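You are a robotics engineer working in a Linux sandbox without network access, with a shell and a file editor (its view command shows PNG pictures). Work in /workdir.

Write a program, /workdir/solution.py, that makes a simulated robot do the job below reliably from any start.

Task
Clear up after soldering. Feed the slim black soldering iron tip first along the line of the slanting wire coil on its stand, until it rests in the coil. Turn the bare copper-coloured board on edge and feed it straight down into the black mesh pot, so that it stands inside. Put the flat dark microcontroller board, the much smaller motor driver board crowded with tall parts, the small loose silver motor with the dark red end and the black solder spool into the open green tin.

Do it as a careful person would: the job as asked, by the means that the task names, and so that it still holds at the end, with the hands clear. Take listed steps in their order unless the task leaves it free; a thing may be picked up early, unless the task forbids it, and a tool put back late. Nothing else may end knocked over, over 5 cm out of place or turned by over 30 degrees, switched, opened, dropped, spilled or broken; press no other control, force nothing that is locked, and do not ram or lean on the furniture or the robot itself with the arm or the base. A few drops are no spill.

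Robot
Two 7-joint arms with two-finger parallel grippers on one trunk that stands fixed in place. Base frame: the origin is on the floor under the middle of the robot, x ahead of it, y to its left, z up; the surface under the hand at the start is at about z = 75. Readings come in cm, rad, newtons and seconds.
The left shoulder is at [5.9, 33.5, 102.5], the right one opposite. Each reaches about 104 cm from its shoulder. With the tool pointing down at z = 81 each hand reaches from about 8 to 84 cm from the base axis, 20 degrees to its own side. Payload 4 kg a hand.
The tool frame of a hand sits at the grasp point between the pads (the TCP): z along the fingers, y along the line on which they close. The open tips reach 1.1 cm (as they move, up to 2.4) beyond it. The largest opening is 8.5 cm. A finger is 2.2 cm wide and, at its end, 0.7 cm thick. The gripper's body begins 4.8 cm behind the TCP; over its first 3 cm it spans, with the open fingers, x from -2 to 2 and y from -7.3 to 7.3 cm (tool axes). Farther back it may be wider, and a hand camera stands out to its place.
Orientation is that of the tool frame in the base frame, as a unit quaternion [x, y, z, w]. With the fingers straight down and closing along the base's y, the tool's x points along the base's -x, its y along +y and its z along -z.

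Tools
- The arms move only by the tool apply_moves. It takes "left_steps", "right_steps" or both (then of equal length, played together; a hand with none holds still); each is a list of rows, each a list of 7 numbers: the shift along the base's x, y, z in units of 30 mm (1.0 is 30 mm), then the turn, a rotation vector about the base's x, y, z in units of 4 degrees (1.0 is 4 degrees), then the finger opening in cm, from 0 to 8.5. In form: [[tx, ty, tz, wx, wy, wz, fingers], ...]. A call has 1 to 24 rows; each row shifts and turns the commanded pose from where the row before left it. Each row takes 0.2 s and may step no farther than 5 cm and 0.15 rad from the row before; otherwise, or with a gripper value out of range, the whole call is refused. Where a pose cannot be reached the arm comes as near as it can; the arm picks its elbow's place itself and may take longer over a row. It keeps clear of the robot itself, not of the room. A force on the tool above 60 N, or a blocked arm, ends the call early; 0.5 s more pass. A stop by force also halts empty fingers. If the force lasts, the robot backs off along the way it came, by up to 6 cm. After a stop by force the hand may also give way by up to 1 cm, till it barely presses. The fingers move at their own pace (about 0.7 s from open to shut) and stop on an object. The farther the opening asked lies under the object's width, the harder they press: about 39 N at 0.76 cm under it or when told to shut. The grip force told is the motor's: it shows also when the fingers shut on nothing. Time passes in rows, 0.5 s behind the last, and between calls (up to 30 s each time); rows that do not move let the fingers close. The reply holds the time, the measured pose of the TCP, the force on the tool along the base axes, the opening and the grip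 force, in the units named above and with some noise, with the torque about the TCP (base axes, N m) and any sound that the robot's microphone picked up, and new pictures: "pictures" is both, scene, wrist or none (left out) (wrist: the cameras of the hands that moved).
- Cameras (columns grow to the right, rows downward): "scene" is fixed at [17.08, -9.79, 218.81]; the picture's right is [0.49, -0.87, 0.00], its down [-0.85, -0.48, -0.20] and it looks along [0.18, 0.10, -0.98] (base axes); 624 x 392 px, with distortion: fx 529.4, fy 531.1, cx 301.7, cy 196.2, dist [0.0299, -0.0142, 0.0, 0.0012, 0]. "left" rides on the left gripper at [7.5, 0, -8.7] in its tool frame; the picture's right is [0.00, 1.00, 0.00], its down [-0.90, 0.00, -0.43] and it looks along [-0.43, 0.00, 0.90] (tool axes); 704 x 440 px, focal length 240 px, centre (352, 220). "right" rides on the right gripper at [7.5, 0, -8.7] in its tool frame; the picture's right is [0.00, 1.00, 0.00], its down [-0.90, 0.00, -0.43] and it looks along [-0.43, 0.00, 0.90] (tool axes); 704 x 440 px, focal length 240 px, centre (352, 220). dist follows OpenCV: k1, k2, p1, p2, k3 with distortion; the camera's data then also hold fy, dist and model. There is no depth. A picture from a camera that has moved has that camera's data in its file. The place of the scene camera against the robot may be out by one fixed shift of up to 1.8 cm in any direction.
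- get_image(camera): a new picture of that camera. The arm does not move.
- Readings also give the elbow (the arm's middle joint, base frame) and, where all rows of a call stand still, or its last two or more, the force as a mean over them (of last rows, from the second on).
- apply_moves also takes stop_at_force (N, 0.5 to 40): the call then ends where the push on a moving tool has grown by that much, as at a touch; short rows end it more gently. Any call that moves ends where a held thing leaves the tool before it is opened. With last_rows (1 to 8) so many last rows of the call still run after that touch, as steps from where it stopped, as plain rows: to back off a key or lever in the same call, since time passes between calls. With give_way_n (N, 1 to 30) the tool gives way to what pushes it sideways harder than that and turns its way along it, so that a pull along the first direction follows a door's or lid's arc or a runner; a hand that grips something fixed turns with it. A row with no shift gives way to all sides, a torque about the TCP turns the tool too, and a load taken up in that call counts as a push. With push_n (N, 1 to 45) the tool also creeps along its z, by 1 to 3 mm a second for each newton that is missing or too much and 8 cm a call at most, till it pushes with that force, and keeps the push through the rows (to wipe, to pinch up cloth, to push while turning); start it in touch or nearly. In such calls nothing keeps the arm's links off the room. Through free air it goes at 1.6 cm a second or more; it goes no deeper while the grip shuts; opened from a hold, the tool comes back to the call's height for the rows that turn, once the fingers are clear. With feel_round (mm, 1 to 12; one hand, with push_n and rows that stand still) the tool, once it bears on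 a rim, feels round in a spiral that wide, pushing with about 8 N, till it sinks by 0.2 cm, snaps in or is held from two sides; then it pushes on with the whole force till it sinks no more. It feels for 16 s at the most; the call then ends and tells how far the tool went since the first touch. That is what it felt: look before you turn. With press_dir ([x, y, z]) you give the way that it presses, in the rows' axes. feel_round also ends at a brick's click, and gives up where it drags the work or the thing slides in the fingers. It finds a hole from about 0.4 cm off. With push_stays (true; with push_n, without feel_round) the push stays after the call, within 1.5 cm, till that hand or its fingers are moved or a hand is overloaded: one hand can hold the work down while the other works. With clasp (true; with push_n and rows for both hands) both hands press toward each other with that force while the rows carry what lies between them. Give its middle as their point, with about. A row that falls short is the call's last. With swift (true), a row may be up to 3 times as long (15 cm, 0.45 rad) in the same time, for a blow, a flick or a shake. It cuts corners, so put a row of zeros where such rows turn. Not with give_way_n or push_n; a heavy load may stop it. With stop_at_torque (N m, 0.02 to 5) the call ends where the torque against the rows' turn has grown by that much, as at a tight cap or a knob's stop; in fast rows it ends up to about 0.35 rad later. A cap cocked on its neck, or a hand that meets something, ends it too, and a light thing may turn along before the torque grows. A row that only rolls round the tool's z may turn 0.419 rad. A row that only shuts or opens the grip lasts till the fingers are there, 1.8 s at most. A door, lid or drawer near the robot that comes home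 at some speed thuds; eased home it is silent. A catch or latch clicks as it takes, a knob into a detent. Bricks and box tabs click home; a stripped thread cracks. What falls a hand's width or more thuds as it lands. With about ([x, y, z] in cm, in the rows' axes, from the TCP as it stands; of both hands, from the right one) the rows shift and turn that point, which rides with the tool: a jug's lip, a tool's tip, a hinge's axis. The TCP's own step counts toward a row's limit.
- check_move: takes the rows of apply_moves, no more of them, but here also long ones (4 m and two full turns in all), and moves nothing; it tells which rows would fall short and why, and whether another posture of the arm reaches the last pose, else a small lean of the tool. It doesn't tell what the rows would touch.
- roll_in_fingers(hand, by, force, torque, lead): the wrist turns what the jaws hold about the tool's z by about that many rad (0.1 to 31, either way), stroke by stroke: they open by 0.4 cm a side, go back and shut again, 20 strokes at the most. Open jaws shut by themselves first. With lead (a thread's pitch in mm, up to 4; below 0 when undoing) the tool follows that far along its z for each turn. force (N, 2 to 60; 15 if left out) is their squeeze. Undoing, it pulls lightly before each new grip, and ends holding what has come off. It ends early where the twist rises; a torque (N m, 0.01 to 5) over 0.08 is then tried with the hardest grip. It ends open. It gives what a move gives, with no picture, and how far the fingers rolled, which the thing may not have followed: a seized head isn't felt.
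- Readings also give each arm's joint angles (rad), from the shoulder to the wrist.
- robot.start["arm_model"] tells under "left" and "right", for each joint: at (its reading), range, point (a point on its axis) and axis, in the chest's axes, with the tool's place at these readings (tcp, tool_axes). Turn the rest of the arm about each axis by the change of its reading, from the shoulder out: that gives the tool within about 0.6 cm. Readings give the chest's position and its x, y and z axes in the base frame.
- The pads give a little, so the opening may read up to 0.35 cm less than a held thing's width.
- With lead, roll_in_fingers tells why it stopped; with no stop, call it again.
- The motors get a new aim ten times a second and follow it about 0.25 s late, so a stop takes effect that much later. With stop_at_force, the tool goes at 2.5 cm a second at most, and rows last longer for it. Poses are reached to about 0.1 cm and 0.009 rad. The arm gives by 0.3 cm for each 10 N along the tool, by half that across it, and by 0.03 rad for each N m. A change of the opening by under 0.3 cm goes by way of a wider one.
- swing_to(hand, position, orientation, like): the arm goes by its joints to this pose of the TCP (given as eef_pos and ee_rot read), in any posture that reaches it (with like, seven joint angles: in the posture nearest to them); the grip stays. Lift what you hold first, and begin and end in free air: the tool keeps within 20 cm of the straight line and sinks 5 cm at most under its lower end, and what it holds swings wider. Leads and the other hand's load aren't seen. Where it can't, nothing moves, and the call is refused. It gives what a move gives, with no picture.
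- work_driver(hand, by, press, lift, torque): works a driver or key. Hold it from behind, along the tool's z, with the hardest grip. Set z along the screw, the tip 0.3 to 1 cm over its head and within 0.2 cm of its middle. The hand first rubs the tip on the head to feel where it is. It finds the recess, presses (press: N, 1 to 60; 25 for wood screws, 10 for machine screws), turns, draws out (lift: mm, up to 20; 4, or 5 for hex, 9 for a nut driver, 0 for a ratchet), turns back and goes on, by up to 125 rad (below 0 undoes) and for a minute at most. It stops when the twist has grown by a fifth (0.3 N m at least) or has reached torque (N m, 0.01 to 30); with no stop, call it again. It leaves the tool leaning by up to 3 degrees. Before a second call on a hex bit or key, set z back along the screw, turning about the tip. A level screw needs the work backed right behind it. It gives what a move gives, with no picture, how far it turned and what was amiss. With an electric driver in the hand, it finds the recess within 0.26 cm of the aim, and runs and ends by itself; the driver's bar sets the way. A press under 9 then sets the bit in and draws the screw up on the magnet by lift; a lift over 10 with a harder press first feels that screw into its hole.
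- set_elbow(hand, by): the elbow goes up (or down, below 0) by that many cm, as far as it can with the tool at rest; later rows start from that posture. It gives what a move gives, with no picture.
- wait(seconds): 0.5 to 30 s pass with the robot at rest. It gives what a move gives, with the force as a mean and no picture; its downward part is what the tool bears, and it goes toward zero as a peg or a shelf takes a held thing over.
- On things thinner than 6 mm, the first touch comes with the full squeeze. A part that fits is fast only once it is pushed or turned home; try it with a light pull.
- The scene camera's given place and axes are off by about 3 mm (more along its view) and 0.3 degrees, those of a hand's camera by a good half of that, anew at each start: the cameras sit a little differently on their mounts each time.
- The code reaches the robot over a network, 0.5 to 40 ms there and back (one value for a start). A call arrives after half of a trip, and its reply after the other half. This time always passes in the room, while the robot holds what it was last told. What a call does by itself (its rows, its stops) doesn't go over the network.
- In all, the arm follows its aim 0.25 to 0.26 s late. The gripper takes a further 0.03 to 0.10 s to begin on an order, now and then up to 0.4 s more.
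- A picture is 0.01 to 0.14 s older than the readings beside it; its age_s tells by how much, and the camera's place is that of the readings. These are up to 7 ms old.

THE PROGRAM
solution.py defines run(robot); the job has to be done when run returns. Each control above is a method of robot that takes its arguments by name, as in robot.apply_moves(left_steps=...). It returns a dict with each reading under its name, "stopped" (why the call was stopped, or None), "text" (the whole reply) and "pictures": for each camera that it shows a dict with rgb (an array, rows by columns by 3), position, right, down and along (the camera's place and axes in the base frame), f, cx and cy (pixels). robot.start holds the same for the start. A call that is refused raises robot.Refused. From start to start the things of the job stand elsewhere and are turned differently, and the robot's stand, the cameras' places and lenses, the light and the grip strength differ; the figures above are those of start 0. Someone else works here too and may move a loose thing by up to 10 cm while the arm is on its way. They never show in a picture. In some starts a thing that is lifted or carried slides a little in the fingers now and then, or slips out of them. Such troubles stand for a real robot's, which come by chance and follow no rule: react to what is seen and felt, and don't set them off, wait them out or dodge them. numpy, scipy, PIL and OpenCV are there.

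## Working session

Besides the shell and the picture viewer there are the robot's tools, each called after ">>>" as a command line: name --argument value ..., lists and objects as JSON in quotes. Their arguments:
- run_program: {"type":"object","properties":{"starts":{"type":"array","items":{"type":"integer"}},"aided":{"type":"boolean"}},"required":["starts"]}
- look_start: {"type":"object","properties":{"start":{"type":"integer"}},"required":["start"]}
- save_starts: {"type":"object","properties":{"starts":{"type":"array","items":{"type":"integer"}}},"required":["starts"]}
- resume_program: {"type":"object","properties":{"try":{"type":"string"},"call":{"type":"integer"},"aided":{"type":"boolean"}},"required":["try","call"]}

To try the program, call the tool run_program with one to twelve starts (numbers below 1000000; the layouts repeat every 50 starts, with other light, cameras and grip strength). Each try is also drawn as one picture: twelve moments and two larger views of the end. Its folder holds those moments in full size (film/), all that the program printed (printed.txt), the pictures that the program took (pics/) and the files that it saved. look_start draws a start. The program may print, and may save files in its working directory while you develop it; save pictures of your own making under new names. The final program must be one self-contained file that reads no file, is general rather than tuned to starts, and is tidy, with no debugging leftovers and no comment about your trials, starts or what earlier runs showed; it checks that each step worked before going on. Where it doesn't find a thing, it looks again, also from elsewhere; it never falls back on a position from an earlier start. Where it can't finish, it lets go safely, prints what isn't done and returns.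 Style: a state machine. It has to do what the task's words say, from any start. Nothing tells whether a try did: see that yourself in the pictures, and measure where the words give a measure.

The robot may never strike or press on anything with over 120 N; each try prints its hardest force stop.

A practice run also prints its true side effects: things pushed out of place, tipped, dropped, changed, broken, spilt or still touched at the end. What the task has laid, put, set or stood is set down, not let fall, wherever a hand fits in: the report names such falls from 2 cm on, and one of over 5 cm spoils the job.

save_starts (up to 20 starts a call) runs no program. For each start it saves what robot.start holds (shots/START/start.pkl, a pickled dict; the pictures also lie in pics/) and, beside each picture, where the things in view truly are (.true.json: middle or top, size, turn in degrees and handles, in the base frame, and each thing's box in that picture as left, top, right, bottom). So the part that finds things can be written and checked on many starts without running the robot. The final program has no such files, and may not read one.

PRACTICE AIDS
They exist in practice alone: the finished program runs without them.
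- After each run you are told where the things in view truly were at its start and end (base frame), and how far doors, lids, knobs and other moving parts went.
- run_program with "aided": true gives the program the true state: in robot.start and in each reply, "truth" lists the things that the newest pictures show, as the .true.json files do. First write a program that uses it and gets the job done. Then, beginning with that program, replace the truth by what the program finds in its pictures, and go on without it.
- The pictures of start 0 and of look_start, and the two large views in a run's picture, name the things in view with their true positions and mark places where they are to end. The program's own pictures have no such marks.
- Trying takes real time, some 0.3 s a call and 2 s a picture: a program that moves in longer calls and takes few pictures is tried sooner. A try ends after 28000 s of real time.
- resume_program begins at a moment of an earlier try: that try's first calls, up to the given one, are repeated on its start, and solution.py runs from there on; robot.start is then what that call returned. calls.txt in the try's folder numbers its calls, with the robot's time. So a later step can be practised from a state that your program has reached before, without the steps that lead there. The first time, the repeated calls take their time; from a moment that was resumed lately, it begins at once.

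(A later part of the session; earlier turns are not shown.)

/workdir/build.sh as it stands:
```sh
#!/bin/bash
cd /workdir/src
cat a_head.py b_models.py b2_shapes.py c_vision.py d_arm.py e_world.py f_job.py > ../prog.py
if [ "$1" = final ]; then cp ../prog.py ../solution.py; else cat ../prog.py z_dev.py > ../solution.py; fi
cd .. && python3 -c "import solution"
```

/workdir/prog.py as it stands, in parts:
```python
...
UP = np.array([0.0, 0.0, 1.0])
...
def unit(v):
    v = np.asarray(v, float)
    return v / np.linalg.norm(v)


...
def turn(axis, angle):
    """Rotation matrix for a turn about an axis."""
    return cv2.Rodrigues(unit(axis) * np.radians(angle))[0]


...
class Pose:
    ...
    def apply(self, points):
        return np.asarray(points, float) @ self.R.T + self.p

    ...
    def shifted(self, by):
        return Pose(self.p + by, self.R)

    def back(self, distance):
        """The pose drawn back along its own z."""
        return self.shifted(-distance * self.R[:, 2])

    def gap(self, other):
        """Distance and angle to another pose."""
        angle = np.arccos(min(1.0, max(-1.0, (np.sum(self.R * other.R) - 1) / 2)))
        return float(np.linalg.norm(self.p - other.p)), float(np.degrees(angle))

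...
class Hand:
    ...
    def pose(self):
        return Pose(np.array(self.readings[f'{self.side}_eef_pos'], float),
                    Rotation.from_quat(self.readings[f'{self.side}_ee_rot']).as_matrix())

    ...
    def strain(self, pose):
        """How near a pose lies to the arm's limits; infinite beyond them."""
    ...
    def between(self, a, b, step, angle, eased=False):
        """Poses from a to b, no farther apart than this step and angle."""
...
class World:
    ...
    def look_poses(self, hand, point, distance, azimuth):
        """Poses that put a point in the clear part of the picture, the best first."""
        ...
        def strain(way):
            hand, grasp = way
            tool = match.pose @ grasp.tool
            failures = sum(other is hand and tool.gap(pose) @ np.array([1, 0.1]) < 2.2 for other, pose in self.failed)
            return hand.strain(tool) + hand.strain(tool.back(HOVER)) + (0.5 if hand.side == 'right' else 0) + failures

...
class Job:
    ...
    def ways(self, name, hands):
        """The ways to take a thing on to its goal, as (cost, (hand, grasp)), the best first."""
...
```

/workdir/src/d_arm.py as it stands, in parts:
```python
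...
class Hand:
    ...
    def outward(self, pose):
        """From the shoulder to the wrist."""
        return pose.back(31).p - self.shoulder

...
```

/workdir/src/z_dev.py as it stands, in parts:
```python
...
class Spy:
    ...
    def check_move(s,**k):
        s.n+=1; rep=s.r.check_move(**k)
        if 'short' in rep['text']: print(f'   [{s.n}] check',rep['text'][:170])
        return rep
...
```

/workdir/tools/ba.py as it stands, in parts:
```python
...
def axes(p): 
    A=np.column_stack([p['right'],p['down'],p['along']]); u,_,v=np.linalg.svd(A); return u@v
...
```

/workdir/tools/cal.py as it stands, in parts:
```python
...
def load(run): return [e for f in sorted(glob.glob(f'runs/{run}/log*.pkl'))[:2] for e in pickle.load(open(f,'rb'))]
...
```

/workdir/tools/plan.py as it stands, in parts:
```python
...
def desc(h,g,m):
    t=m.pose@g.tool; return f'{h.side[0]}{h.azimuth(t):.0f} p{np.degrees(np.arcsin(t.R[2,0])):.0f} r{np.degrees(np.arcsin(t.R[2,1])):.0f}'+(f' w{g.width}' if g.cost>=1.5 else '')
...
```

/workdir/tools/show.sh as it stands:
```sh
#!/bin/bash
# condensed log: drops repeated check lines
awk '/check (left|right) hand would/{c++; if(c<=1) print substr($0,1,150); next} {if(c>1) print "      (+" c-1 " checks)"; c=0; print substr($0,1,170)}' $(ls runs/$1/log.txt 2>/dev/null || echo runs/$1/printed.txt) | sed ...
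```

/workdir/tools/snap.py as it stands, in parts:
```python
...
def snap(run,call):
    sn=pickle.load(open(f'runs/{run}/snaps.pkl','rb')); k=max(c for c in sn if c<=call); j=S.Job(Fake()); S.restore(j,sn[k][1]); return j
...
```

```bash
cd /workdir; tools/show.sh 033_start72 | grep -n -m1 "take_part spool" ; tools/show.sh 033_start72 | awk '/take_part controller/{f=1} f{print; n++} n>32{exit}'; grep -m3 "joint 6, 7" runs/033_start72/log.txt; grep " Q " runs/033_start*/log.txt | head -20; sed -n '280,292p' runs/033_start72/calls.txt | cut -c1-300
```

```text
64:[245] take_part spool/spool t=331.0 cpu=109
[185] take_part controller/controller t=280.2 cpu=98
   [191] spot r2.5 v1 controller#5 0.52 seen 0.89 [38.06  4.59 75.  ] -27 err [ 0.06 -0.11] 0.2
   [194] spot r2.5 v1 controller#5 0.57 seen 0.48 [38.01  4.71 75.  ] -26 err [0.01 0.01] 1.4
   [199] fingers left 4.30 w5.5 g35.6 F[0.0, 0.3, 1.2] p[37.82  4.27 77.53] z[ 0.18  0.37 -0.91] az-116
   [200] HELD controller off [ 0.03 -0.05  0.01] -0.1 w 5.5 z 81.3
[200] place_part controller/controller t=305.0 cpu=100
   [201] check left hand would fall short: row 6, 7 (row 6: joint 6, 7 at its end (1 is at the shoulder); short by 1.5 cm and 0.367 rad; another postu
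      (+32 checks)
   [235] HELD controller off [ 0.08 -0.02  0.27] 0.6 w 5.5 z 84.2
   [237] in_place tin True
   [240] 325.5 left STOP p[49.66, 10.2, 78.23] F[0.0, 0.1, 0.8] w5.5
   [241] fingers left 6.10 w6.13 g0.1 F[-0.2, -0.3, -0.1] p[49.66 10.2  78.23] z[-0.41 -0.   -0.91] az0
[242] check_part controller/controller t=329.4 cpu=106
   [245] spot r2.5 v1 tin#0 0.93 seen 0.97 [50.35 11.11 75.  ] 90 err [-0.15  0.11] -0.0
   [245] spot r3.5 v1 controller#5 0.52 seen 0.97 [49.12 10.17 75.4 ] 89 err [ 0.02 -0.03] -1.2
[245] take_part spool/spool t=331.0 cpu=109
   [246] check left hand would fall short: row 3, 4 (row 3: joint 6, 7 at its end (1 is at the shoulder); short by 13.8 cm and 0.559 rad; another post
      (+40 checks)
spool: no clear way for the left hand
[286] recover spool/spool t=331.0 cpu=146
[287] take_part spool/spool t=372.8 cpu=147
   [288] check left hand would fall short: row 3, 4 (row 3: joint 6, 7 at its end (1 is at the shoulder); short by 15.6 cm and 0.646 rad; another post
      (+54 checks)
spool: no clear way for the left hand
[342] recover spool/spool t=372.8 cpu=184
[342] take_part spool/spool t=372.8 cpu=185
   [343] check left hand would fall short: row 3, 4 (row 3: joint 6, 7 at its end (1 is at the shoulder); short by 15.6 cm and 0.646 rad; another post
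      (+54 checks)
spool: no clear way for the left hand
[397] recover spool/spool t=372.8 cpu=222
[397] take_part spool/spool t=372.8 cpu=223
   [398] check left hand would fall short: row 3, 4 (row 3: joint 6, 7 at its end (1 is at the shoulder); short by 15.6 cm and 0.646 rad; another post
      (+54 checks)
   [201] check left hand would fall short: row 6, 7 (row 6: joint 6, 7 at its end (1 is at the shoulder); short by 1.5 cm and 0.367 rad; another posture of the arm reaches the last pose
   [202] check left hand would fall short: row 5, 6 (row 5: joint 6, 7 at its end (1 is at the shoulder); short by 0.7 cm and 0.244 rad; another posture of the arm reaches the last pose
   [203] check left hand would fall short: row 6, 7 (row 6: joint 6, 7 at its end (1 is at the shoulder); short by 0.1 cm and 0.244 rad; another posture of the arm reaches the last pose
runs/033_start57/log.txt:   [126] Q left [-1.9  0.4 -1.8  1.9  0.3  1.1  0.1] [39.94, 41.94, 105.91]
runs/033_start57/log.txt:   [308] Q left [-2.4 -0.3 -2.   1.6 -0.4  1.1  0.4] [50.7, 32.54, 105.77]
runs/033_start57/log.txt:   [312] Q left [-3.  -0.5 -2.   1.5 -0.6  1.3  1. ] [50.55, 53.47, 105.66]
runs/033_start57/log.txt:   [316] Q left [-2.6 -0.5 -2.   1.4 -0.7  1.2  0.6] [60.35, 37.97, 108.37]
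runs/033_start57/log.txt:   [320] Q left [-2.1 -0.6 -1.9  1.4 -0.6  1.2  0.2] [60.02, 16.12, 108.4]
280 368.6 s check_move
281 368.7 s check_move
282 369.0 s check_move
283 370.6 s check_move
284 370.6 s check_move
285 370.7 s check_move
286 370.9 s check_move
287 372.8 s apply_moves
288 376.2 s check_move
289 377.2 s check_move
290 379.7 s check_move
291 379.8 s check_move
292 379.8 s check_move
```

```bash
cd /workdir; cat src/c_vision.py
```

```text
# ---------------------------------------------------------------- pictures

LAST_ROW = 336                                  # below this row a picture shows little but the gripper


class View:
    """A hand camera's picture, in log colours relative to the bench, with the camera's pose."""

    def __init__(self, picture, mount, bench_colour, opening, load=None):
        u, _, v = np.linalg.svd(np.column_stack([picture[k] for k in ('right', 'down', 'along')]))
        self.nominal = Pose(np.array(picture['position'], float), u @ v)
        self.tool = self.nominal @ CAMERA.inverse()
        self.K = np.array([[picture['f'], 0, picture['cx'] - 0.5], [0, picture['f'], picture['cy'] - 0.5], [0, 0, 1]])
        self.rgb = picture['rgb'][:LAST_ROW + 2].copy()
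        self.correct(mount, bench_colour)
        self.past_fingers = np.zeros(self.rgb.shape[:2], np.uint8)
        self.past_fingers[2:LAST_ROW, 2:-2] = 1
        for box, side in itertools.product(gripper_boxes(opening)[:6], (1, -1)):
            self.hide(self.past_fingers, self.tool.apply(corners(box) * (1, side, 1)), 5)
        self.free = self.past_fingers.copy()    # pixels that neither the hand nor its load hides
        if load:
            self.hide(self.free, (self.tool @ load.pose).apply(corners(bounds(load.model))), 10)

    def correct(self, mount, bench_colour):
        self.pose = self.nominal @ mount
        self.image = np.log((self.rgb / bench_colour + 0.15) / 1.15).astype(np.float32)

    def hide(self, mask, points, margin):
        hull = cv2.convexHull(np.clip(self.project(points), -3000, 3000).astype(np.int32))
        cv2.fillConvexPoly(mask, hull, 0)
        cv2.polylines(mask, [hull], True, 0, 2 * margin)

    def project(self, points):
        q = self.pose.local(points) @ self.K.T
        return q[..., :2] / np.maximum(q[..., 2:], 1e-3)

    def rays(self, pixels, pose=None):
        return np.column_stack([pixels, np.ones(len(pixels))]) @ np.linalg.inv(self.K).T @ (pose or self.pose).R.T

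    def hit(self, pixels, z, pose=None):
        """Where the rays through these pixels meet a level plane."""
        pose = pose or self.pose
        rays = self.rays(pixels, pose)
        return pose.p + rays * ((z - pose.p[2]) / rays[:, 2:])

    def homography(self, z):
        """Maps (x, y, 1) on a level plane to pixels."""
        return self.K @ self.pose.R.T @ np.column_stack([[1, 0, 0], [0, 1, 0], z * UP - self.pose.p])

    def footprint(self, z):
        """Bounds of what the camera sees steeply enough of a level plane."""
        rays = self.rays(np.mgrid[0:705:16, 0:LAST_ROW + 1:12].reshape(2, -1).T)
        rays = rays[rays[:, 2] < -0.55 * np.linalg.norm(rays, axis=1)]
        spots = self.pose.p[:2] + rays[:, :2] * (z - self.pose.p[2]) / rays[:, 2:]
        return (*(spots.min(axis=0) - 2), *(spots.max(axis=0) + 2)) if len(spots) else (0, 0, 0, 0)

    def flatten(self, z, grid):
        """The picture laid on a level plane, and how far each cell of it is to be trusted."""
        to_pixels = self.homography(z) @ grid.matrix
        flags = cv2.WARP_INVERSE_MAP | cv2.INTER_LINEAR
        image = cv2.warpPerspective(self.image, to_pixels, grid.shape[::-1], flags=flags, borderMode=cv2.BORDER_REPLICATE)
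        free = cv2.warpPerspective(self.free, to_pixels, grid.shape[::-1], flags=flags)
        dx, dy, dz = grid.xs[None, :] - self.pose.p[0], grid.ys[:, None] - self.pose.p[1], z - self.pose.p[2]
        ahead = dx * self.pose.R[0, 2] + dy * self.pose.R[1, 2] + dz * self.pose.R[2, 2] > 0
        steep = -dz / np.sqrt(dx ** 2 + dy ** 2 + dz ** 2)
        return image, (free * ahead * ramp(steep, 0.62, 0.95)).astype(np.float32)


class Grid:
    """Cells on a level plane; columns run along x, rows along y."""

    def __init__(self, x0, y0, x1, y1, per_cm):
        self.origin, self.per_cm = np.array([x0, y0], float), per_cm
        self.xs = x0 + np.arange(round((x1 - x0) * per_cm)) / per_cm
        self.ys = y0 + np.arange(round((y1 - y0) * per_cm)) / per_cm
        self.shape = len(self.ys), len(self.xs)
        self.matrix = np.array([[1 / per_cm, 0, x0], [0, 1 / per_cm, y0], [0, 0, 1]])

    def crop(self, bounds):
        """The part of the grid within these bounds, and its cells."""
        (i0, i1), (j0, j1) = np.searchsorted(self.xs, bounds[::2]), np.searchsorted(self.ys, bounds[1::2])
        corners = self.origin + np.array([[i0, j0], [i1, j1]]) / self.per_cm
        return Grid(*corners.ravel(), self.per_cm), np.s_[j0:j1, i0:i1]

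    def sample(self, image, points):
        cells = ((np.asarray(points)[:, :2] - self.origin) * self.per_cm).T[::-1]
        return ndimage.map_coordinates(image, cells, order=1, mode='nearest')


def bench_colour(views):
    """The usual colour of the bench in pictures that look down on it."""
    pixels = np.mgrid[8:700:8, 8:230:8].reshape(2, -1).T
    samples = []
    for view in views:
        x, y = view.hit(pixels, BENCH).T[:2]
        u, v = pixels[(x > 48) & (x < 72) & (abs(y) < 45)].T
        samples.append(view.rgb[v, u])
    return np.maximum(np.median(np.vstack(samples), axis=0), 5)


CUES = ('edge', 'edge45', 'busy', 'green', 'copper', 'blue', 'red', 'brass', 'white', 'dark', 'coloured')


def cue_maps(image, trust, per_cm):
    """How much each cell of a flattened picture looks like each of the things' materials."""
    def top_hat(x, width):
        side = int(width * per_cm) | 1
        return cv2.morphologyEx(x, cv2.MORPH_TOPHAT, np.ones((side, side), np.uint8))

    light = cv2.transform(image, np.full((1, 3), 1 / 3))
    soft = cv2.GaussianBlur(image, (0, 0), 0.06 * per_cm)
    a, b = soft[..., 0] - soft[..., 1], soft[..., 2] - soft[..., 1]
    smooth = cv2.GaussianBlur(light, (0, 0), 0.05 * per_cm + 0.2)
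    gx, gy = (cv2.Scharr(smooth, cv2.CV_32F, *d) for d in ((1, 0), (0, 1)))
    energy = gx * gx + gy * gy
    quiet = max(np.median(energy[trust > 0][::3]), 1e-6)
    edge = energy + 8 * quiet
    chroma = cv2.magnitude(a, b)
    return {
        'edge': (gx * gx - gy * gy) / edge,
        'edge45': 2 * gx * gy / edge,
        'busy': ramp(np.sqrt(energy) * per_cm / 32, 0.4, 1.6),
        'green': ramp(-a, 0.06, 0.14) * ramp(-b, 0.12, 0.25),
        'copper': ramp(a, 0.08, 0.18) * ramp(-b, 0.2, 0.32) * ramp(light, 0.45, 0.8),
        'blue': ramp(b - a, 0.06, 0.18) * ramp(b, -0.1, -0.02),
        'red': ramp(a, 0.08, 0.3) * ramp(a + b, 0.0, 0.15),
        'brass': ramp(top_hat(a - b, 2.4), 0.12, 0.45) * ramp(a - b, 0.1, 0.35),
        'white': ramp(top_hat(light, 3.4), 0.3, 0.8) * ramp(light, 0.2, 0.6) * ramp(chroma, 0.3, 0.18),
        'dark': ramp(light, 0.75, 0.3),
        'coloured': ramp(chroma, 0.15, 0.3)}


@dataclass(frozen=True)
class Match:
    model: Model
    pose: Pose
    score: float
    seen: float = 1.0                           # the share of the thing that was in view

    @property
    def odds(self):
        return self.score / self.model.sure

    @property
    def sure(self):
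        return self.odds >= 1


def combine(marks, values):
    """Weighted geometric mean over the expected marks, lowered by those that should be absent."""
    norm = sum(m.weight for m in marks if not m.absent)
    logs = [m.weight * np.log(np.clip(1 - v if m.absent else v + 0.02, 0.02, 1)) for m, v in zip(marks, values)]
    return np.exp(sum(logs) / norm)


def climb(score, start, step):
    """The nearest peak of a function of a few variables."""
    simplex = np.vstack([start, start + step * np.eye(len(start))])
    best = minimize(lambda v: -score(v), start, method='Nelder-Mead',
                    options=dict(initial_simplex=simplex, xatol=0.004, fatol=1e-4))
    return best.x, -best.fun


class Evidence:
    """Cues from several views, fused on level planes, and the search for things in them."""

    def __init__(self, views, area, per_cm):
        self.views, self.grid, self.planes = views, Grid(*area, per_cm), {}

    def plane(self, z):
        """The cue maps at one height; the last few are kept."""
        z = round(z, 2)
        self.planes[z] = self.planes.pop(z, None) or self.fuse(z)
        if len(self.planes) > 6:
            del self.planes[next(iter(self.planes))]
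        return self.planes[z]

    def fuse(self, z):
        total = np.full(self.grid.shape, 0.03, np.float32)
        sums = {cue: np.zeros_like(total) for cue in CUES}
        for view in self.views:
            part, cells = self.grid.crop(view.footprint(z))
            if min(part.shape) < 8:
                continue
            image, trust = view.flatten(z, part)
            if not trust.any():
                continue
            total[cells] += trust
            for cue, value in cue_maps(image, trust, self.grid.per_cm).items():
                sums[cue][cells] += value * trust
        return {cue: value / total for cue, value in sums.items()} | {'seen': 1 - 0.03 / total}

    @staticmethod
    def terms(mark, yaw):
        """A mark turned by yaw: its points and, for each cue map, the points' weights."""
        c, s = heading(yaw)[:2]
        points = mark.points @ [[c, s], [-s, c]]
        share = np.full(len(points), 1 / len(points))
        if mark.normals is None:
            return points, {mark.cue: share}
        double = 2 * (mark.normals + np.radians(yaw))
        return points, {'edge': share * np.cos(double), 'edge45': share * np.sin(double)}

    def values(self, model, x, y, yaw, floor):
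        """For each mark: its cue's mean where it is in view, and how much of it is."""
        values, shares = [], []
        for mark in model.marks:
            points, weights = self.terms(mark, yaw)
            plane, points = self.plane(floor + mark.z), points + (x, y)
            shares.append(self.grid.sample(plane['seen'], points).mean())
            values.append(sum(self.grid.sample(plane[c], points) @ w for c, w in weights.items()) / max(shares[-1], 0.2))
        return values, shares

    def polish(self, model, x, y, yaw, floor, thorough=False):
        """The best match near this pose; a thorough search also tries the poses round it and the thing turned about."""
        lever = np.radians(model.radius)
        start = np.array([x, y, yaw * lever])

        def score(v):
            values = self.values(model, v[0], v[1], v[2] / lever, floor)[0]
            return combine(model.marks, values) * (1 - 0.01 * np.sum((v - start)[:2] ** 2))

        starts = [start]
        for about in np.arange(0, model.period, 180) if thorough else ():
            nearby = start + (0, 0, about * lever) + 0.35 * (np.array(list(np.ndindex(3, 3, 3))) - 1)
            starts += sorted(nearby, key=score)[-2:]
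        (x, y, turned), top = max((climb(score, v, 0.15) for v in starts), key=lambda peak: peak[1])
        seen = np.mean(self.values(model, x, y, turned / lever, floor)[1])
        return Match(model, standing(x, y, turned / lever, floor), float(top), float(seen))

    def search(self, model, floor=BENCH, count=1, allowed=None):
        """The best matches of a model, the best first."""
        skip = max(1, round(self.grid.per_cm / 4))
        per_cm = self.grid.per_cm / skip
        xs, ys = np.meshgrid(self.grid.xs[::skip], self.grid.ys[::skip])
        pad = int(model.radius * per_cm) + 2
        coarse = {(cue, mark.z): np.pad(cv2.GaussianBlur(image, (0, 0), 0.4 * skip)[::skip, ::skip], pad)
                  for mark in model.marks for cue, image in self.plane(floor + mark.z).items() if cue.startswith(mark.cue)}
        steps = max(1, int(np.radians(model.period) * model.radius / 0.6))
        best = best_yaw = 0
        for yaw in np.arange(steps) * model.period / steps:
            values = []
            for mark in model.marks:
                points, weights = self.terms(mark, yaw)
                chosen = np.unique(np.linspace(0, len(points) - 1, 31 if steps > 1 else 97).astype(int))
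                cells = np.round(points[chosen] * per_cm).astype(int) + pad
                value = np.zeros(xs.shape, np.float32)
                for cue, weight in weights.items():
                    for (i, j), w in zip(cells, weight[chosen] * len(points) / len(chosen)):
                        cv2.scaleAdd(coarse[cue, mark.z][j:j + xs.shape[0], i:i + xs.shape[1]], w, value, value)
                values.append(value)
            score = combine(model.marks, values)
            best_yaw, best = np.where(score > best, yaw, best_yaw), np.maximum(score, best)
        if allowed is not None:
            best = best * allowed(xs, ys)
        matches = []
        for _ in range(count + 1):
            peak = np.unravel_index(best.argmax(), best.shape)
            if best[peak] > 0:
                matches.append(self.polish(model, xs[peak], ys[peak], best_yaw[peak], floor))
            best = best * (np.hypot(xs - xs[peak], ys - ys[peak]) > max(2.5, 0.7 * model.radius))
        return sorted(matches, key=lambda m: -m.score * min(1, m.seen / 0.8))[:count]


def refined(match, views, per_cm, thorough=False):
    """A match fitted anew to these views."""
    (x, y, z), half = match.pose.p, match.model.radius + 3
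    evidence = Evidence(views, (x - half, y - half, x + half, y + half), per_cm)
    return evidence.polish(match.model, x, y, match.pose.yaw, z, thorough)


class Sight:
    """Cues in one picture, for a thing that doesn't lie level."""

    def __init__(self, view, point):
        self.view = view
        per_cm = view.K[0, 0] / view.pose.local(point)[2]
        self.cues = cue_maps(view.image, view.past_fingers, per_cm) | {'seen': np.float32(view.past_fingers)}

    def values(self, marks, pose):
        values = []
        for mark in marks:
            points = np.column_stack([mark.points, np.full(len(mark.points), mark.z)])
            pixels = self.view.project(pose.apply(points))

            def at(cue):
                return ndimage.map_coordinates(self.cues[cue], pixels.T[::-1], order=1)

            value = at(mark.cue)
            if mark.normals is not None:
                along = np.column_stack([-np.sin(mark.normals), np.cos(mark.normals), 0 * mark.normals])
                du, dv = (self.view.project(pose.apply(points + 0.05 * along)) - pixels).T
                double = 2 * np.arctan2(du, -dv)
                value = value * np.cos(double) + at('edge45') * np.sin(double)
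            seen = at('seen')
            values.append(value @ seen / max(seen.sum(), 0.2 * len(seen)))
        return values

    def score(self, marks, pose):
        return float(combine(marks, self.values(marks, pose)))

    def facing(self, pose):
        """The pose of the iron or its coil, rolled about its line until the marks face the camera."""
        middle = pose.apply(SHOULDER * UP)
        y = unit(np.cross(self.view.pose.p - middle, pose.R[:, 0]))
        R = np.column_stack([pose.R[:, 0], y, np.cross(pose.R[:, 0], y)])
        return Pose(middle - R @ (SHOULDER * UP), R)

    def shift(self, marks, pose):
        """The level shift from this pose at which the marks show best, and how well they do."""
        def score(v):
            return self.score(marks, pose.shifted([*v, 0])) * ramp(np.hypot(*v), 1.8, 1.2)

        best, top = climb(score, np.array(max(itertools.product(np.linspace(-0.8, 0.8, 9), repeat=2), key=score)), 0.1)
        return np.array([*best, 0]), top


def stereo_points(views, top=104.0):
    """Points on whatever rises from the bench, where neighbouring views agree on its height."""
    shrink = np.array([[0.5, 0, -0.25], [0, 0.5, -0.25], [0, 0, 1]])
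    small = [cv2.resize(v.image.mean(axis=2)[:236], None, fx=0.5, fy=0.5, interpolation=cv2.INTER_AREA) for v in views]
    size = small[0].shape[::-1]

    def local(x):
        return cv2.blur(x, (5, 5))

    points = []
    for view, image in zip(views, small):
        near = np.argsort([np.linalg.norm(v.pose.p - view.pose.p) for v in views])[1:6]
        eye = view.pose.p[2]
        heights = eye - 1 / np.linspace(1 / (eye - BENCH + 3), 1 / (eye - top), 150)
        mean = local(image)
        spread = np.sqrt(np.maximum(local(image * image) - mean * mean, 0))
        volume = []
        for z in heights:
            likeness = []
            for k in near:
                to_other = shrink @ views[k].homography(z) @ np.linalg.inv(shrink @ view.homography(z))
                other = cv2.warpPerspective(small[k], to_other, size, flags=cv2.WARP_INVERSE_MAP | cv2.INTER_LINEAR, borderValue=9)
                other_mean = local(other)
                power = spread * spread + local(other * other) - other_mean * other_mean
                match = 2 * (local(image * other) - mean * other_mean) / (power + 0.002)
                likeness.append(match - np.minimum(abs(mean - other_mean) * 1.5, 2))
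            first = second = np.full(image.shape, -1, np.float32)
            for x in likeness:
                first, second = np.maximum(first, x), np.maximum(second, np.minimum(first, x))
            volume.append((first + second) / 2)
        volume = np.array(volume)
        level, best = volume.argmax(axis=0), volume.max(axis=0)
        rival = functools.reduce(np.maximum, (np.where(abs(k - level) > 4, layer, -1) for k, layer in enumerate(volume)))
        rows, cols = np.nonzero((spread > 0.05) & (best > 0.7) & (best - rival > 0.12) & (heights[level] > BENCH + 1.7))
        points.append(view.hit(np.column_stack([cols, rows]) * 2 + 0.5, heights[level[rows, cols]][:, None]))
    trees = [cKDTree(p) for p in points]
    cloud = np.vstack(points)
    witnesses = sum(np.isfinite(tree.query(cloud, distance_upper_bound=0.7)[0]) for tree in trees)
    return np.unique(np.round(cloud[witnesses >= 2] / 0.7), axis=0) * 0.7


def calibrate(views, centre):
    """How a camera sits on its mount, from the bench's grain seen by it from several sides."""
    per_cm, half, slack = 14, 20, 11
    grid = Grid(centre[0] - 22, centre[1] - 22, centre[0] + 22, centre[1] + 22, per_cm)
    flats = []
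    for view in views:
        image, trust = view.flatten(BENCH, grid)
        light = image.mean(axis=2)
        inside = cv2.erode((trust > 0.3).astype(np.uint8), np.ones((2 * (half + slack) + 1,) * 2, np.uint8), borderValue=0)
        flats.append((cv2.GaussianBlur(light, (0, 0), 1.4) - cv2.GaussianBlur(light, (0, 0), 7), inside))
    pairs = []
    for i, j in itertools.combinations(range(len(views)), 2):
        found = []
        for row, col in np.argwhere((flats[i][1] & flats[j][1])[::half, ::half]) * half:
            wide = half + slack
            piece = flats[i][0][row - half:row + half + 1, col - half:col + half + 1]
            fit = cv2.matchTemplate(flats[j][0][row - wide:row + wide + 1, col - wide:col + wide + 1], piece, cv2.TM_CCOEFF_NORMED)
            _, top, _, (u, v) = cv2.minMaxLoc(fit)
            if piece.std() < 0.06 and top > 0.7 and 0 < min(u, v) and max(u, v) < 2 * slack:
                du, dv = ((a - b) / (2 * (a + b - 2 * top)) for a, b in (fit[v, [u - 1, u + 1]], fit[[v - 1, v + 1], u]))
                here = np.array([grid.xs[col], grid.ys[row], BENCH])
                there = here + np.array([u + du - slack, v + dv - slack, 0]) / per_cm
                found.append((views[i].project(here), views[j].project(there)))
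        if found:
            pairs.append((views[i], views[j], np.array(found)))

    def mount(d):
        return Pose(d[:3], Rotation.from_rotvec(d[3:]).as_matrix())

    def misfit(d):
        parts = [d[:3] / 0.17, d[3:] / 0.003]
        for a, b, pixels in pairs:
            gaps = (a.hit(pixels[:, 0], BENCH, a.nominal @ mount(d)) - b.hit(pixels[:, 1], BENCH, b.nominal @ mount(d)))[:, :2] / 0.03
            parts.append((gaps / (1 + gaps ** 2) ** 0.25).ravel() * np.sqrt(6 / (len(pixels) + 5)))
        return np.concatenate(parts)

    fit = least_squares(misfit, np.zeros(6), x_scale=[1, 1, 1, 0.02, 0.02, 0.02])
    return mount(fit.x), sum(len(px) for _, _, px in pairs)
```

```bash
cd /workdir; cat tools/snap.py | head -40; cat > tools/ik.py <<'E'
from tools.eye import *
import glob
S=pickle.load(open(sorted(glob.glob('shots/*/start.pkl'))[0],'rb'))
AM=S['arm_model']; CH=np.array(S['chest position'])
def fk(side,q,full=False):
    m=AM[side]; T=Pose(np.zeros(3)); pts=[]; axes=[]
    for a,p,q0,qi in zip(m['axis'],m['point'],m['at'],q):
        p=np.array(p); pts.append(T.apply(p)+CH); axes.append(T.R@unit(a)); R=turn(a,np.degrees(qi-q0)); T=T@Pose(p-R@p,R)
    u,_,v=np.linalg.svd(np.array(m['tool_axes']).T); t=(T@Pose(np.array(m['tcp']),u@v)).shifted(CH)
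    return (t,np.array(pts),np.array(axes)) if full else t
def follow(side,q,poses,free=False):
    q=np.array(q,float); lo,hi=np.array(AM[side]['range']).T
    for g in poses:
        for _ in range(8):
            t,P,A=fk(side,q,True); e=np.r_[(g.p-t.p)/30,Rotation.from_matrix(g.R@t.R.T).as_rotvec()]
            J=np.vstack([np.cross(A,t.p-P).T/30,A.T]); q=q+J.T@np.linalg.solve(J@J.T+1e-4*np.eye(6),e)
            if not free: q=np.clip(q,lo,hi)
    return q,fk(side,q).gap(poses[-1])
E
python3 - <<'E'
from tools.ik import *
from tools.snap import snap
import tools.plan as P
J=snap('033_start72',245)
J=J[0] if isinstance(J,tuple) else J
h=J.left; W=J.world; m=W.things['spool']; print(m.pose.p)
q0=S['left_joint angles']; st=fk('left',q0)
qh,e=follow('left',q0,h.between(st,h.home,2,5)); print('home',qh.round(2),e)
look=next(W.look_poses(h,W.things['tin'].pose.p+2*UP,25,0)); ql,e=follow('left',qh,h.between(h.home,look,2,5)); print('look',ql.round(2))
for c,(hh,g) in itertools.islice(J.ways('spool',[h]),24):
    t=m.pose@g.tool; q,e=follow('left',ql,h.between(look,t.back(10),2,5),True)
    print(round(c,2),P.desc(h,g,m),t.back(10).p.round(0),q.round(2),round(h.strain(t.back(10)),2))
E
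```

```text
from tools.eye import *
import solution as S
from tools.plan import Fake,put,desc
def snap(run,call):
    sn=pickle.load(open(f'runs/{run}/snaps.pkl','rb')); k=max(c for c in sn if c<=call); j=S.Job(Fake()); S.restore(j,sn[k][1]); return j
def topview(j,extra=None):
    im=np.full((900,700,3),30,np.uint8); px=lambda p:(int(350-p[1]*5),int(900-(p[0]-20)*5*2)) 
    px=lambda p:(int(350-p[1]*5.4),int(500-(p[0]-20)*5.4))
    im=im[:500]
    c=j.world.clutter
    for p in c[np.argsort(c[:,2])]: cv2.circle(im,px(p),1,[int(v) for v in cv2.applyColorMap(np.uint8([[np.clip((p[2]-75)*10,0,255)]]),cv2.COLORMAP_JET)[0,0]],-1)
    for m in j.world.things.values():
        for p in m.pose.apply(S.SURFACES[m.model]): cv2.circle(im,px(p),0,(255,255,255),-1)
    for p in j.world.free_spots: cv2.circle(im,px(p),0,(0,160,0),-1)
    return im
if __name__=='__main__':
    ims=[topview(snap(*[a.split(':')[0],int(a.split(':')[1])])) for a in sys.argv[1:]]
    cv2.imwrite('v/top.png',mont(ims,2))
[49.47 53.15 75.  ]
home [-0.46  0.12 -0.22  1.69  0.03  1.34  0.23] (2.4613922385709617e-14, 0.0)
look [ 0.23  0.51 -0.39  1.62  0.22  1.06 -0.68]
1.44 l107 p-24 r0 [48. 58. 87.] [-0.76  0.73  0.    1.49 -0.41  1.16 -0.89] 0.0
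1.44 l122 p-24 r0 [47. 57. 87.] [-0.78  0.65  0.03  1.65 -0.51  1.01 -1.02] 0.0
1.52 l92 p-24 r0 [49. 58. 87.] [-0.74  0.8  -0.03  1.33 -0.31  1.3  -0.77] 0.0
1.58 l137 p-24 r0 [46. 56. 87.] [-0.77  0.57  0.05  1.81 -0.61  0.86 -1.15] 0.03
1.98 l107 p-24 r0 w4.4 [48. 58. 87.] [-0.76  0.73  0.    1.49 -0.41  1.16 -0.89] 0.0
1.98 l122 p-24 r0 w4.4 [47. 57. 87.] [-0.78  0.65  0.03  1.65 -0.51  1.01 -1.02] 0.0
1.99 l2 p34 r0 [43. 53. 86.] [-1.32  0.52 -0.71  2.36  0.43 -0.11  0.28] 0.0
1.99 l-28 p34 r0 [44. 56. 86.] [-1.59  0.8  -0.96  2.02  0.12  0.44  1.23] 0.0
1.99 l-13 p34 r0 [43. 55. 86.] [-1.57  0.69 -0.94  2.21  0.2   0.16  0.87] 0.0
1.99 l77 p34 r0 [48. 47. 86.] [ 0.37  0.57  0.4   2.06  0.74  0.57 -2.02] 0.0
2.06 l92 p-24 r0 w4.4 [49. 58. 87.] [-0.74  0.8  -0.03  1.33 -0.31  1.3  -0.77] 0.0
2.09 l-103 p-24 r0 [48. 49. 87.] [-0.43  0.55 -0.49  1.95  0.96  0.84  1.1 ] 0.28
2.1 l17 p34 r0 [43. 51. 86.] [-0.33  0.37  0.3   2.48  0.77 -0.39 -0.53] 0.09
2.1 l-43 p34 r0 [45. 58. 86.] [-1.53  0.88 -0.95  1.81  0.13  0.71  1.46] 0.12
2.12 l152 p-24 r0 [45. 55. 87.] [-0.74  0.49  0.06  1.96 -0.72  0.69 -1.29] 0.29
2.12 l137 p-24 r0 w4.4 [46. 56. 87.] [-0.77  0.57  0.05  1.81 -0.61  0.86 -1.15] 0.03
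2.19 l-88 p-24 r0 [50. 48. 87.] [-0.38  0.62 -0.46  1.8   0.85  0.99  0.96] 0.01
2.53 l2 p34 r0 w4.4 [43. 53. 86.] [-1.32  0.52 -0.71  2.36  0.43 -0.11  0.28] 0.0
2.53 l-28 p34 r0 w4.4 [44. 56. 86.] [-1.59  0.8  -0.96  2.02  0.12  0.44  1.23] 0.0
2.53 l-13 p34 r0 w4.4 [43. 55. 86.] [-1.57  0.69 -0.94  2.21  0.2   0.16  0.87] 0.0
2.53 l77 p34 r0 w4.4 [48. 47. 86.] [ 0.37  0.57  0.4   2.06  0.74  0.57 -2.02] 0.0
2.56 l-58 p34 r0 [46. 59. 86.] [-1.43  0.97 -0.93  1.59  0.17  0.97  1.64] 0.34
2.56 l62 p34 r0 [46. 47. 86.] [ 0.43  0.5   0.53  2.25  1.07  0.31 -2.08] 0.0
2.62 l17 p34 r0 w4.4 [43. 51. 86.] [-0.33  0.37  0.3   2.48  0.77 -0.39 -0.53] 0.09
```

```bash
cd /workdir; cat tools/res.py; sed -n '150,246p' runs/033_start72/calls.txt | awk '{printf "%s:%s ", $1, substr($4,1,1)}'; echo; tools/show.sh 033_start72 | sed -n '30,48p'; cp solution.py dev/keep_solution.py; cat > solution.py <<'E'
def run(robot):
    print(robot.start['left_joint angles'], robot.start['left_eef_pos'], robot.start['left_elbow'], robot.start['left_ee_rot'])
    r=robot.check_move(left_steps=[[0,5,0,0,0,10,3],[0,5,0,0,0,10,3],[0,4,0,0,0,10,3]]); print(r['text']); print([k for k in r])
E
```

```text
# python3 -m tools.res RUN CALL [STATE] [EXTRA.py]: build solution.py for resuming
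import sys,pickle,os,glob,subprocess,numpy as np
run,call=sys.argv[1],int(sys.argv[2]); state=sys.argv[3] if len(sys.argv)>3 and sys.argv[3]!='-' else None
if os.path.exists(run+'/snaps.pkl'):
    n,s=pickle.load(open(run+'/snaps.pkl','rb'))[call]; state=state or n
else:
    L=[e for f in sorted(glob.glob(run+'/log*.pkl')) for e in pickle.load(open(f,'rb'))]
    e=[x for x in L if x['n']>call][0]; cl,sp=pickle.load(open(run+'/clutter.pkl','rb')); hands={}
    for side in('left','right'):
        x=[x for x in L if x['cam']==side][-1]; ld=e['load'] if e['cam']==side else None
        hands[side]=dict(mount=x['mount'],colour=x['colour'],load=ld,aim=max(0,ld[3]-1.2) if ld else 3.0)
    s=dict(things=e['things'],clutter=cl,spots=sp,done=set(),step=e['subject'],subject=e['subject'],hand=e['cam'],hands=hands)
s['clutter']=s['clutter'].astype(np.float16)
subprocess.run('./build.sh',check=True)
with open('solution.py','a') as f:
    f.write(f'\nRESUME=({call},{state!r},{pickle.dumps(s)!r})\n')
    for x in sys.argv[4:]: f.write(open(x).read())
print('resume',run,call,state)
150:c 151:a 152:a 153:a 154:a 155:a 156:a 157:a 158:a 159:a 160:a 161:c 162:a 163:a 164:c 165:a 166:g 167:a 168:a 169:a 170:a 171:a 172:a 173:a 174:a 175:a 176:a 177:c 178:a 179:g 180:c 181:a 182:g 183:c 184:a 185:g 186:c 187:a 188:c 189:a 190:a 191:g 192:c 193:a 194:g 195:a 196:a 197:a 198:a 199:a 200:a 201:c 202:c 203:c 204:c 205:c 206:c 207:c 208:c 209:c 210:c 211:c 212:c 213:c 214:c 215:c 216:c 217:c 218:c 219:c 220:c 221:c 222:c 223:c 224:c 225:c 226:c 227:c 228:c 229:c 230:c 231:c 232:c 233:c 234:c 235:a 236:a 237:g 238:a 239:a 240:a 241:a 242:a 243:c 244:a 245:g 246:c 
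[136] take_board board/board t=204.9 cpu=91
   [139] spot r2.5 v1 board#1 0.99 seen 0.97 [ 39.2  -27.04  75.  ] 71 err [0.   0.06] 0.1
   [142] spot r2.5 v1 board#1 0.99 seen 0.97 [ 39.2  -27.13  75.  ] 71 err [-0.   -0.03] 0.1
   [145] 215.3 left STOP p[39.53, -27.34, 77.2] F[0.8, 0.5, 1.0] w5.71
   [146] fingers left 3.70 w4.98 g36.2 F[-0.7, -0.5, 2.7] p[ 39.53 -27.41  77.36] z[ 0.32 -0.11 -0.94] az-18
   [147] HELD board off [0.01 0.02 0.03] -0.1 w 4.98 z 77.8
[147] hand_over board/board t=218.2 cpu=92
   [158] fingers right 0.00 w0.13 g28.5 F[-0.6, 0.4, -0.6] p[ 41.99 -29.22  84.47] z[ 0.01  0.76 -0.65] az-0
   [159] HELD board off [-0.02 -0.01 -0.02] 0.1 w 0.13 z 81.5
   [159] fingers left 6.48 w6.46 g0.0 F[0.2, 0.1, 0.1] p[ 42.04 -24.63  83.57] z[-0.   -0.87 -0.5 ] az-90
[160] feed_board board/board t=240.6 cpu=95
   [166] spot r2.5 v1 pot#2 0.62 seen 0.81 [ 57.57 -45.1   75.  ] 2 err [0.07 0.  ] -0.2
   [172] 263.9 right stopped in row 19 (right hand): the force on the tool change p[57.59, -45.53, 83.14] F[-0.5, 0.3, -0.2] w0.13
   [173] fingers right 0.77 w0.79 g0.1 F[-0.4, 0.3, 0.4] p[ 57.59 -45.53  83.14] z[-0.   -0.08 -1.  ] az0
   TRUTH copper perfboard [57.6, -45.7, 78.7] -> [57.6, -46.6, 78.7] -180.0 82
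   TRUTH copper perfboard [57.6, -46.6, 78.7] -> [57.6, -46.9, 78.6] -177.0 75
[176] check_board board/board t=271.2 cpu=95
   [185] spot r2.5 v3 pot#2 0.57 seen 0.99 [ 57.46 -45.    75.  ] 1 err [-0.04  0.1 ] 0.3
   [185] lean 16.39939686126816
```

>>> resume_program --try "033_start72" --call 244

```text
start 72: the program ran to its end; ended at 331 s after 1 calls; force stops 0; side effects: none; picture: runs/034_start72/film.png
truly, at the start (base frame, cm): cordless soldering iron middle [38.8, -8.8, 75.6], turned -90.0 degrees; iron stand coil top [57.0, -6.0, 76.2], turned -90.0 degrees; copper perfboard middle [39.2, -27.1, 75.1], turned -109.0 degrees; pen pot top [57.5, -45.1, 75.4], turned 79.0 degrees; microcontroller board middle [38.0, 4.7, 75.7], turned -27.0 degrees; battery tin top [50.5, 11.0, 75.4], turned -90.0 degrees; motor driver board middle [65.4, 17.0, 76.4], turned 106.0 degrees; small brushed motor middle [51.2, 46.4, 76.2], turned -60.0 degrees; solder spool middle [49.5, 53.3, 76.7], turned 81.0 degrees; battery tin middle [50.5, 11.0, 77.5], turned -90.0 degrees; iron power switch middle [35.8, -8.0, 75.3], slid to 0.0 (shut 0.0, open 0.6); iron stand middle [57.0, -8.0, 78.2], turned -90.0 degrees; earphone splitter middle [66.6, 32.4, 75.3], turned 165.0 degrees; transmitter power switch middle [74.6, 13.9, 81.0], slid to 0.0 (shut 0.0, open 0.8); anticlockwise propeller middle [63.9, 58.5, 98.0], turned -90.0 degrees; front left motor middle [63.9, 58.5, 94.8], turned to 0.0 degrees (shut 0.0, open 360.0)
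truly, at the end (base frame, cm): cordless soldering iron middle [56.9, -9.0, 81.1], turned 19.0 degrees; iron stand coil top [56.9, -5.3, 76.2], turned -90.0 degrees; copper perfboard middle [57.6, -46.8, 78.6], turned -179.0 degrees; pen pot top [57.5, -45.1, 75.4], turned 79.0 degrees; microcontroller board middle [49.1, 10.3, 76.1], turned 90.0 degrees; battery tin top [50.5, 11.0, 75.4], turned -90.0 degrees; motor driver board middle [65.4, 17.0, 76.4], turned 106.0 degrees; small brushed motor middle [51.2, 46.4, 76.2], turned -60.0 degrees; solder spool middle [49.5, 53.3, 76.7], turned 81.0 degrees; battery tin middle [50.5, 11.0, 77.5], turned -90.0 degrees; iron power switch middle [56.1, -11.1, 83.2], slid to 0.0 (shut 0.0, open 0.6); iron stand middle [56.9, -7.3, 78.2], turned -90.0 degrees; transmitter power switch middle [74.6, 13.9, 81.0], slid to 0.0 (shut 0.0, open 0.8); round data plug middle [74.2, 8.2, 77.1], turned -14.0 degrees; pen pot middle [57.5, -45.1, 79.9], turned 79.0 degrees; earphone splitter middle [66.6, 32.4, 75.3], turned 165.0 degrees
truly, parts that move: iron power switch slides from 0 (shut) to 6 (open) mm: 0 at the start, 0 to 0 on the way, 0 at the end; transmitter power switch slides from 0 (shut) to 8 (open) mm: 0 at the start, 0 to 0 on the way, 0 at the end; front left motor turns from 0 (shut) to 360 (open) degrees: 0 at the start, 0 to 0 on the way, 0 at the end; pitch stick turns from 0 (shut) to 24 (open) degrees: 0 at the start, 0 to 0 on the way, 0 at the end; throttle stick turns from -24 (shut) to 24 (open) degrees: -24 at the start, -24 to -24 on the way, -24 at the end; roll gimbal turns from 0 (shut) to 24 (open) degrees: -0 at the start, -0 to -0 on the way, -0 at the end; kitchen scale tare button slides from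 0 (shut) to 2 (open) mm: -0 at the start, -0 to -0 on the way, -0 at the end
[1.26, 0.859, 1.435, 1.663, 2.278, -1.403, -2.855] [46.74, 11.19, 92.95] [16.82, 2.75, 129.42] [1.0, 0.003, 0.002, 0.0]
left hand would fall short: row 2, 3 (row 2: joint 6, 7 at its end (1 is at the shoulder); short by 1.7 cm and 0.087 rad; another posture of the arm reaches the last pose)
['stopped', 'text', 'left hand would fall short', 'pictures']
```

```bash
cd /workdir; grep -c SWING runs/0[23]*/log.txt | grep -v ":0"; python3 - <<'E'
from tools.ed import *
between('src/d_arm.py','''    @property
    def wound_up(self):''','''    def outward(self, pose):''','''    @property
    def winding(self):
        """How far the shoulder has turned round or the wrist has flipped over; from 1 on it hampers the arm."""
        q = self.readings[f'{self.side}_joint angles']
        return max(abs(q[0]) / 1.9, abs(q[4]) / 1.9 if q[5] < -0.3 else 0)

''')
E
sed -n 28,45p src/d_arm.py; cat tools/ed.py
```

```text
runs/033_start57/log.txt:1
        self.home = Pose(np.array([40.0, 42.0 * self.sign, 106.0]), pointing_down(0))
        self.usual_posture = list(readings[f'{side}_joint angles'])
        self.aim = 8.5                          # the opening last asked for
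        self.load = None
        self.mount = Pose(np.zeros(3))
        self.bench_colour = np.full(3, 40.0)

    @property
    def pose(self):
        return Pose(np.array(self.readings[f'{self.side}_eef_pos'], float),
                    Rotation.from_quat(self.readings[f'{self.side}_ee_rot']).as_matrix())

    @property
    def width(self):
        return float(np.clip(self.readings[f'{self.side}_grip_width'], 0, 8.5))

    @property
    def wound_up(self):

def sub(path, old, new):
    path='/workdir/src/'+path
    s=open(path).read(); assert s.count(old)==1, (path, old[:60], s.count(old)); open(path,'w').write(s.replace(old,new))
def between(path, a, b, new):
    path='/workdir/src/'+path
    s=open(path).read(); assert s.count(a)==1,(path,a,s.count(a)); i=s.index(a); j=s.index(b,i+1) if b else len(s); open(path,'w').write(s[:i]+new+s[j:])Traceback (most recent call last):
  File "<stdin>", line 2, in <module>
  File "/workdir/tools/ed.py", line 7, in between
    s=open(path).read(); assert s.count(a)==1,(path,a,s.count(a)); i=s.index(a); j=s.index(b,i+1) if b else len(s); open(path,'w').write(s[:i]+new+s[j:])
      ~~~~^^^^^^
FileNotFoundError: [Errno 2] No such file or directory: '/workdir/src/src/d_arm.py'
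```

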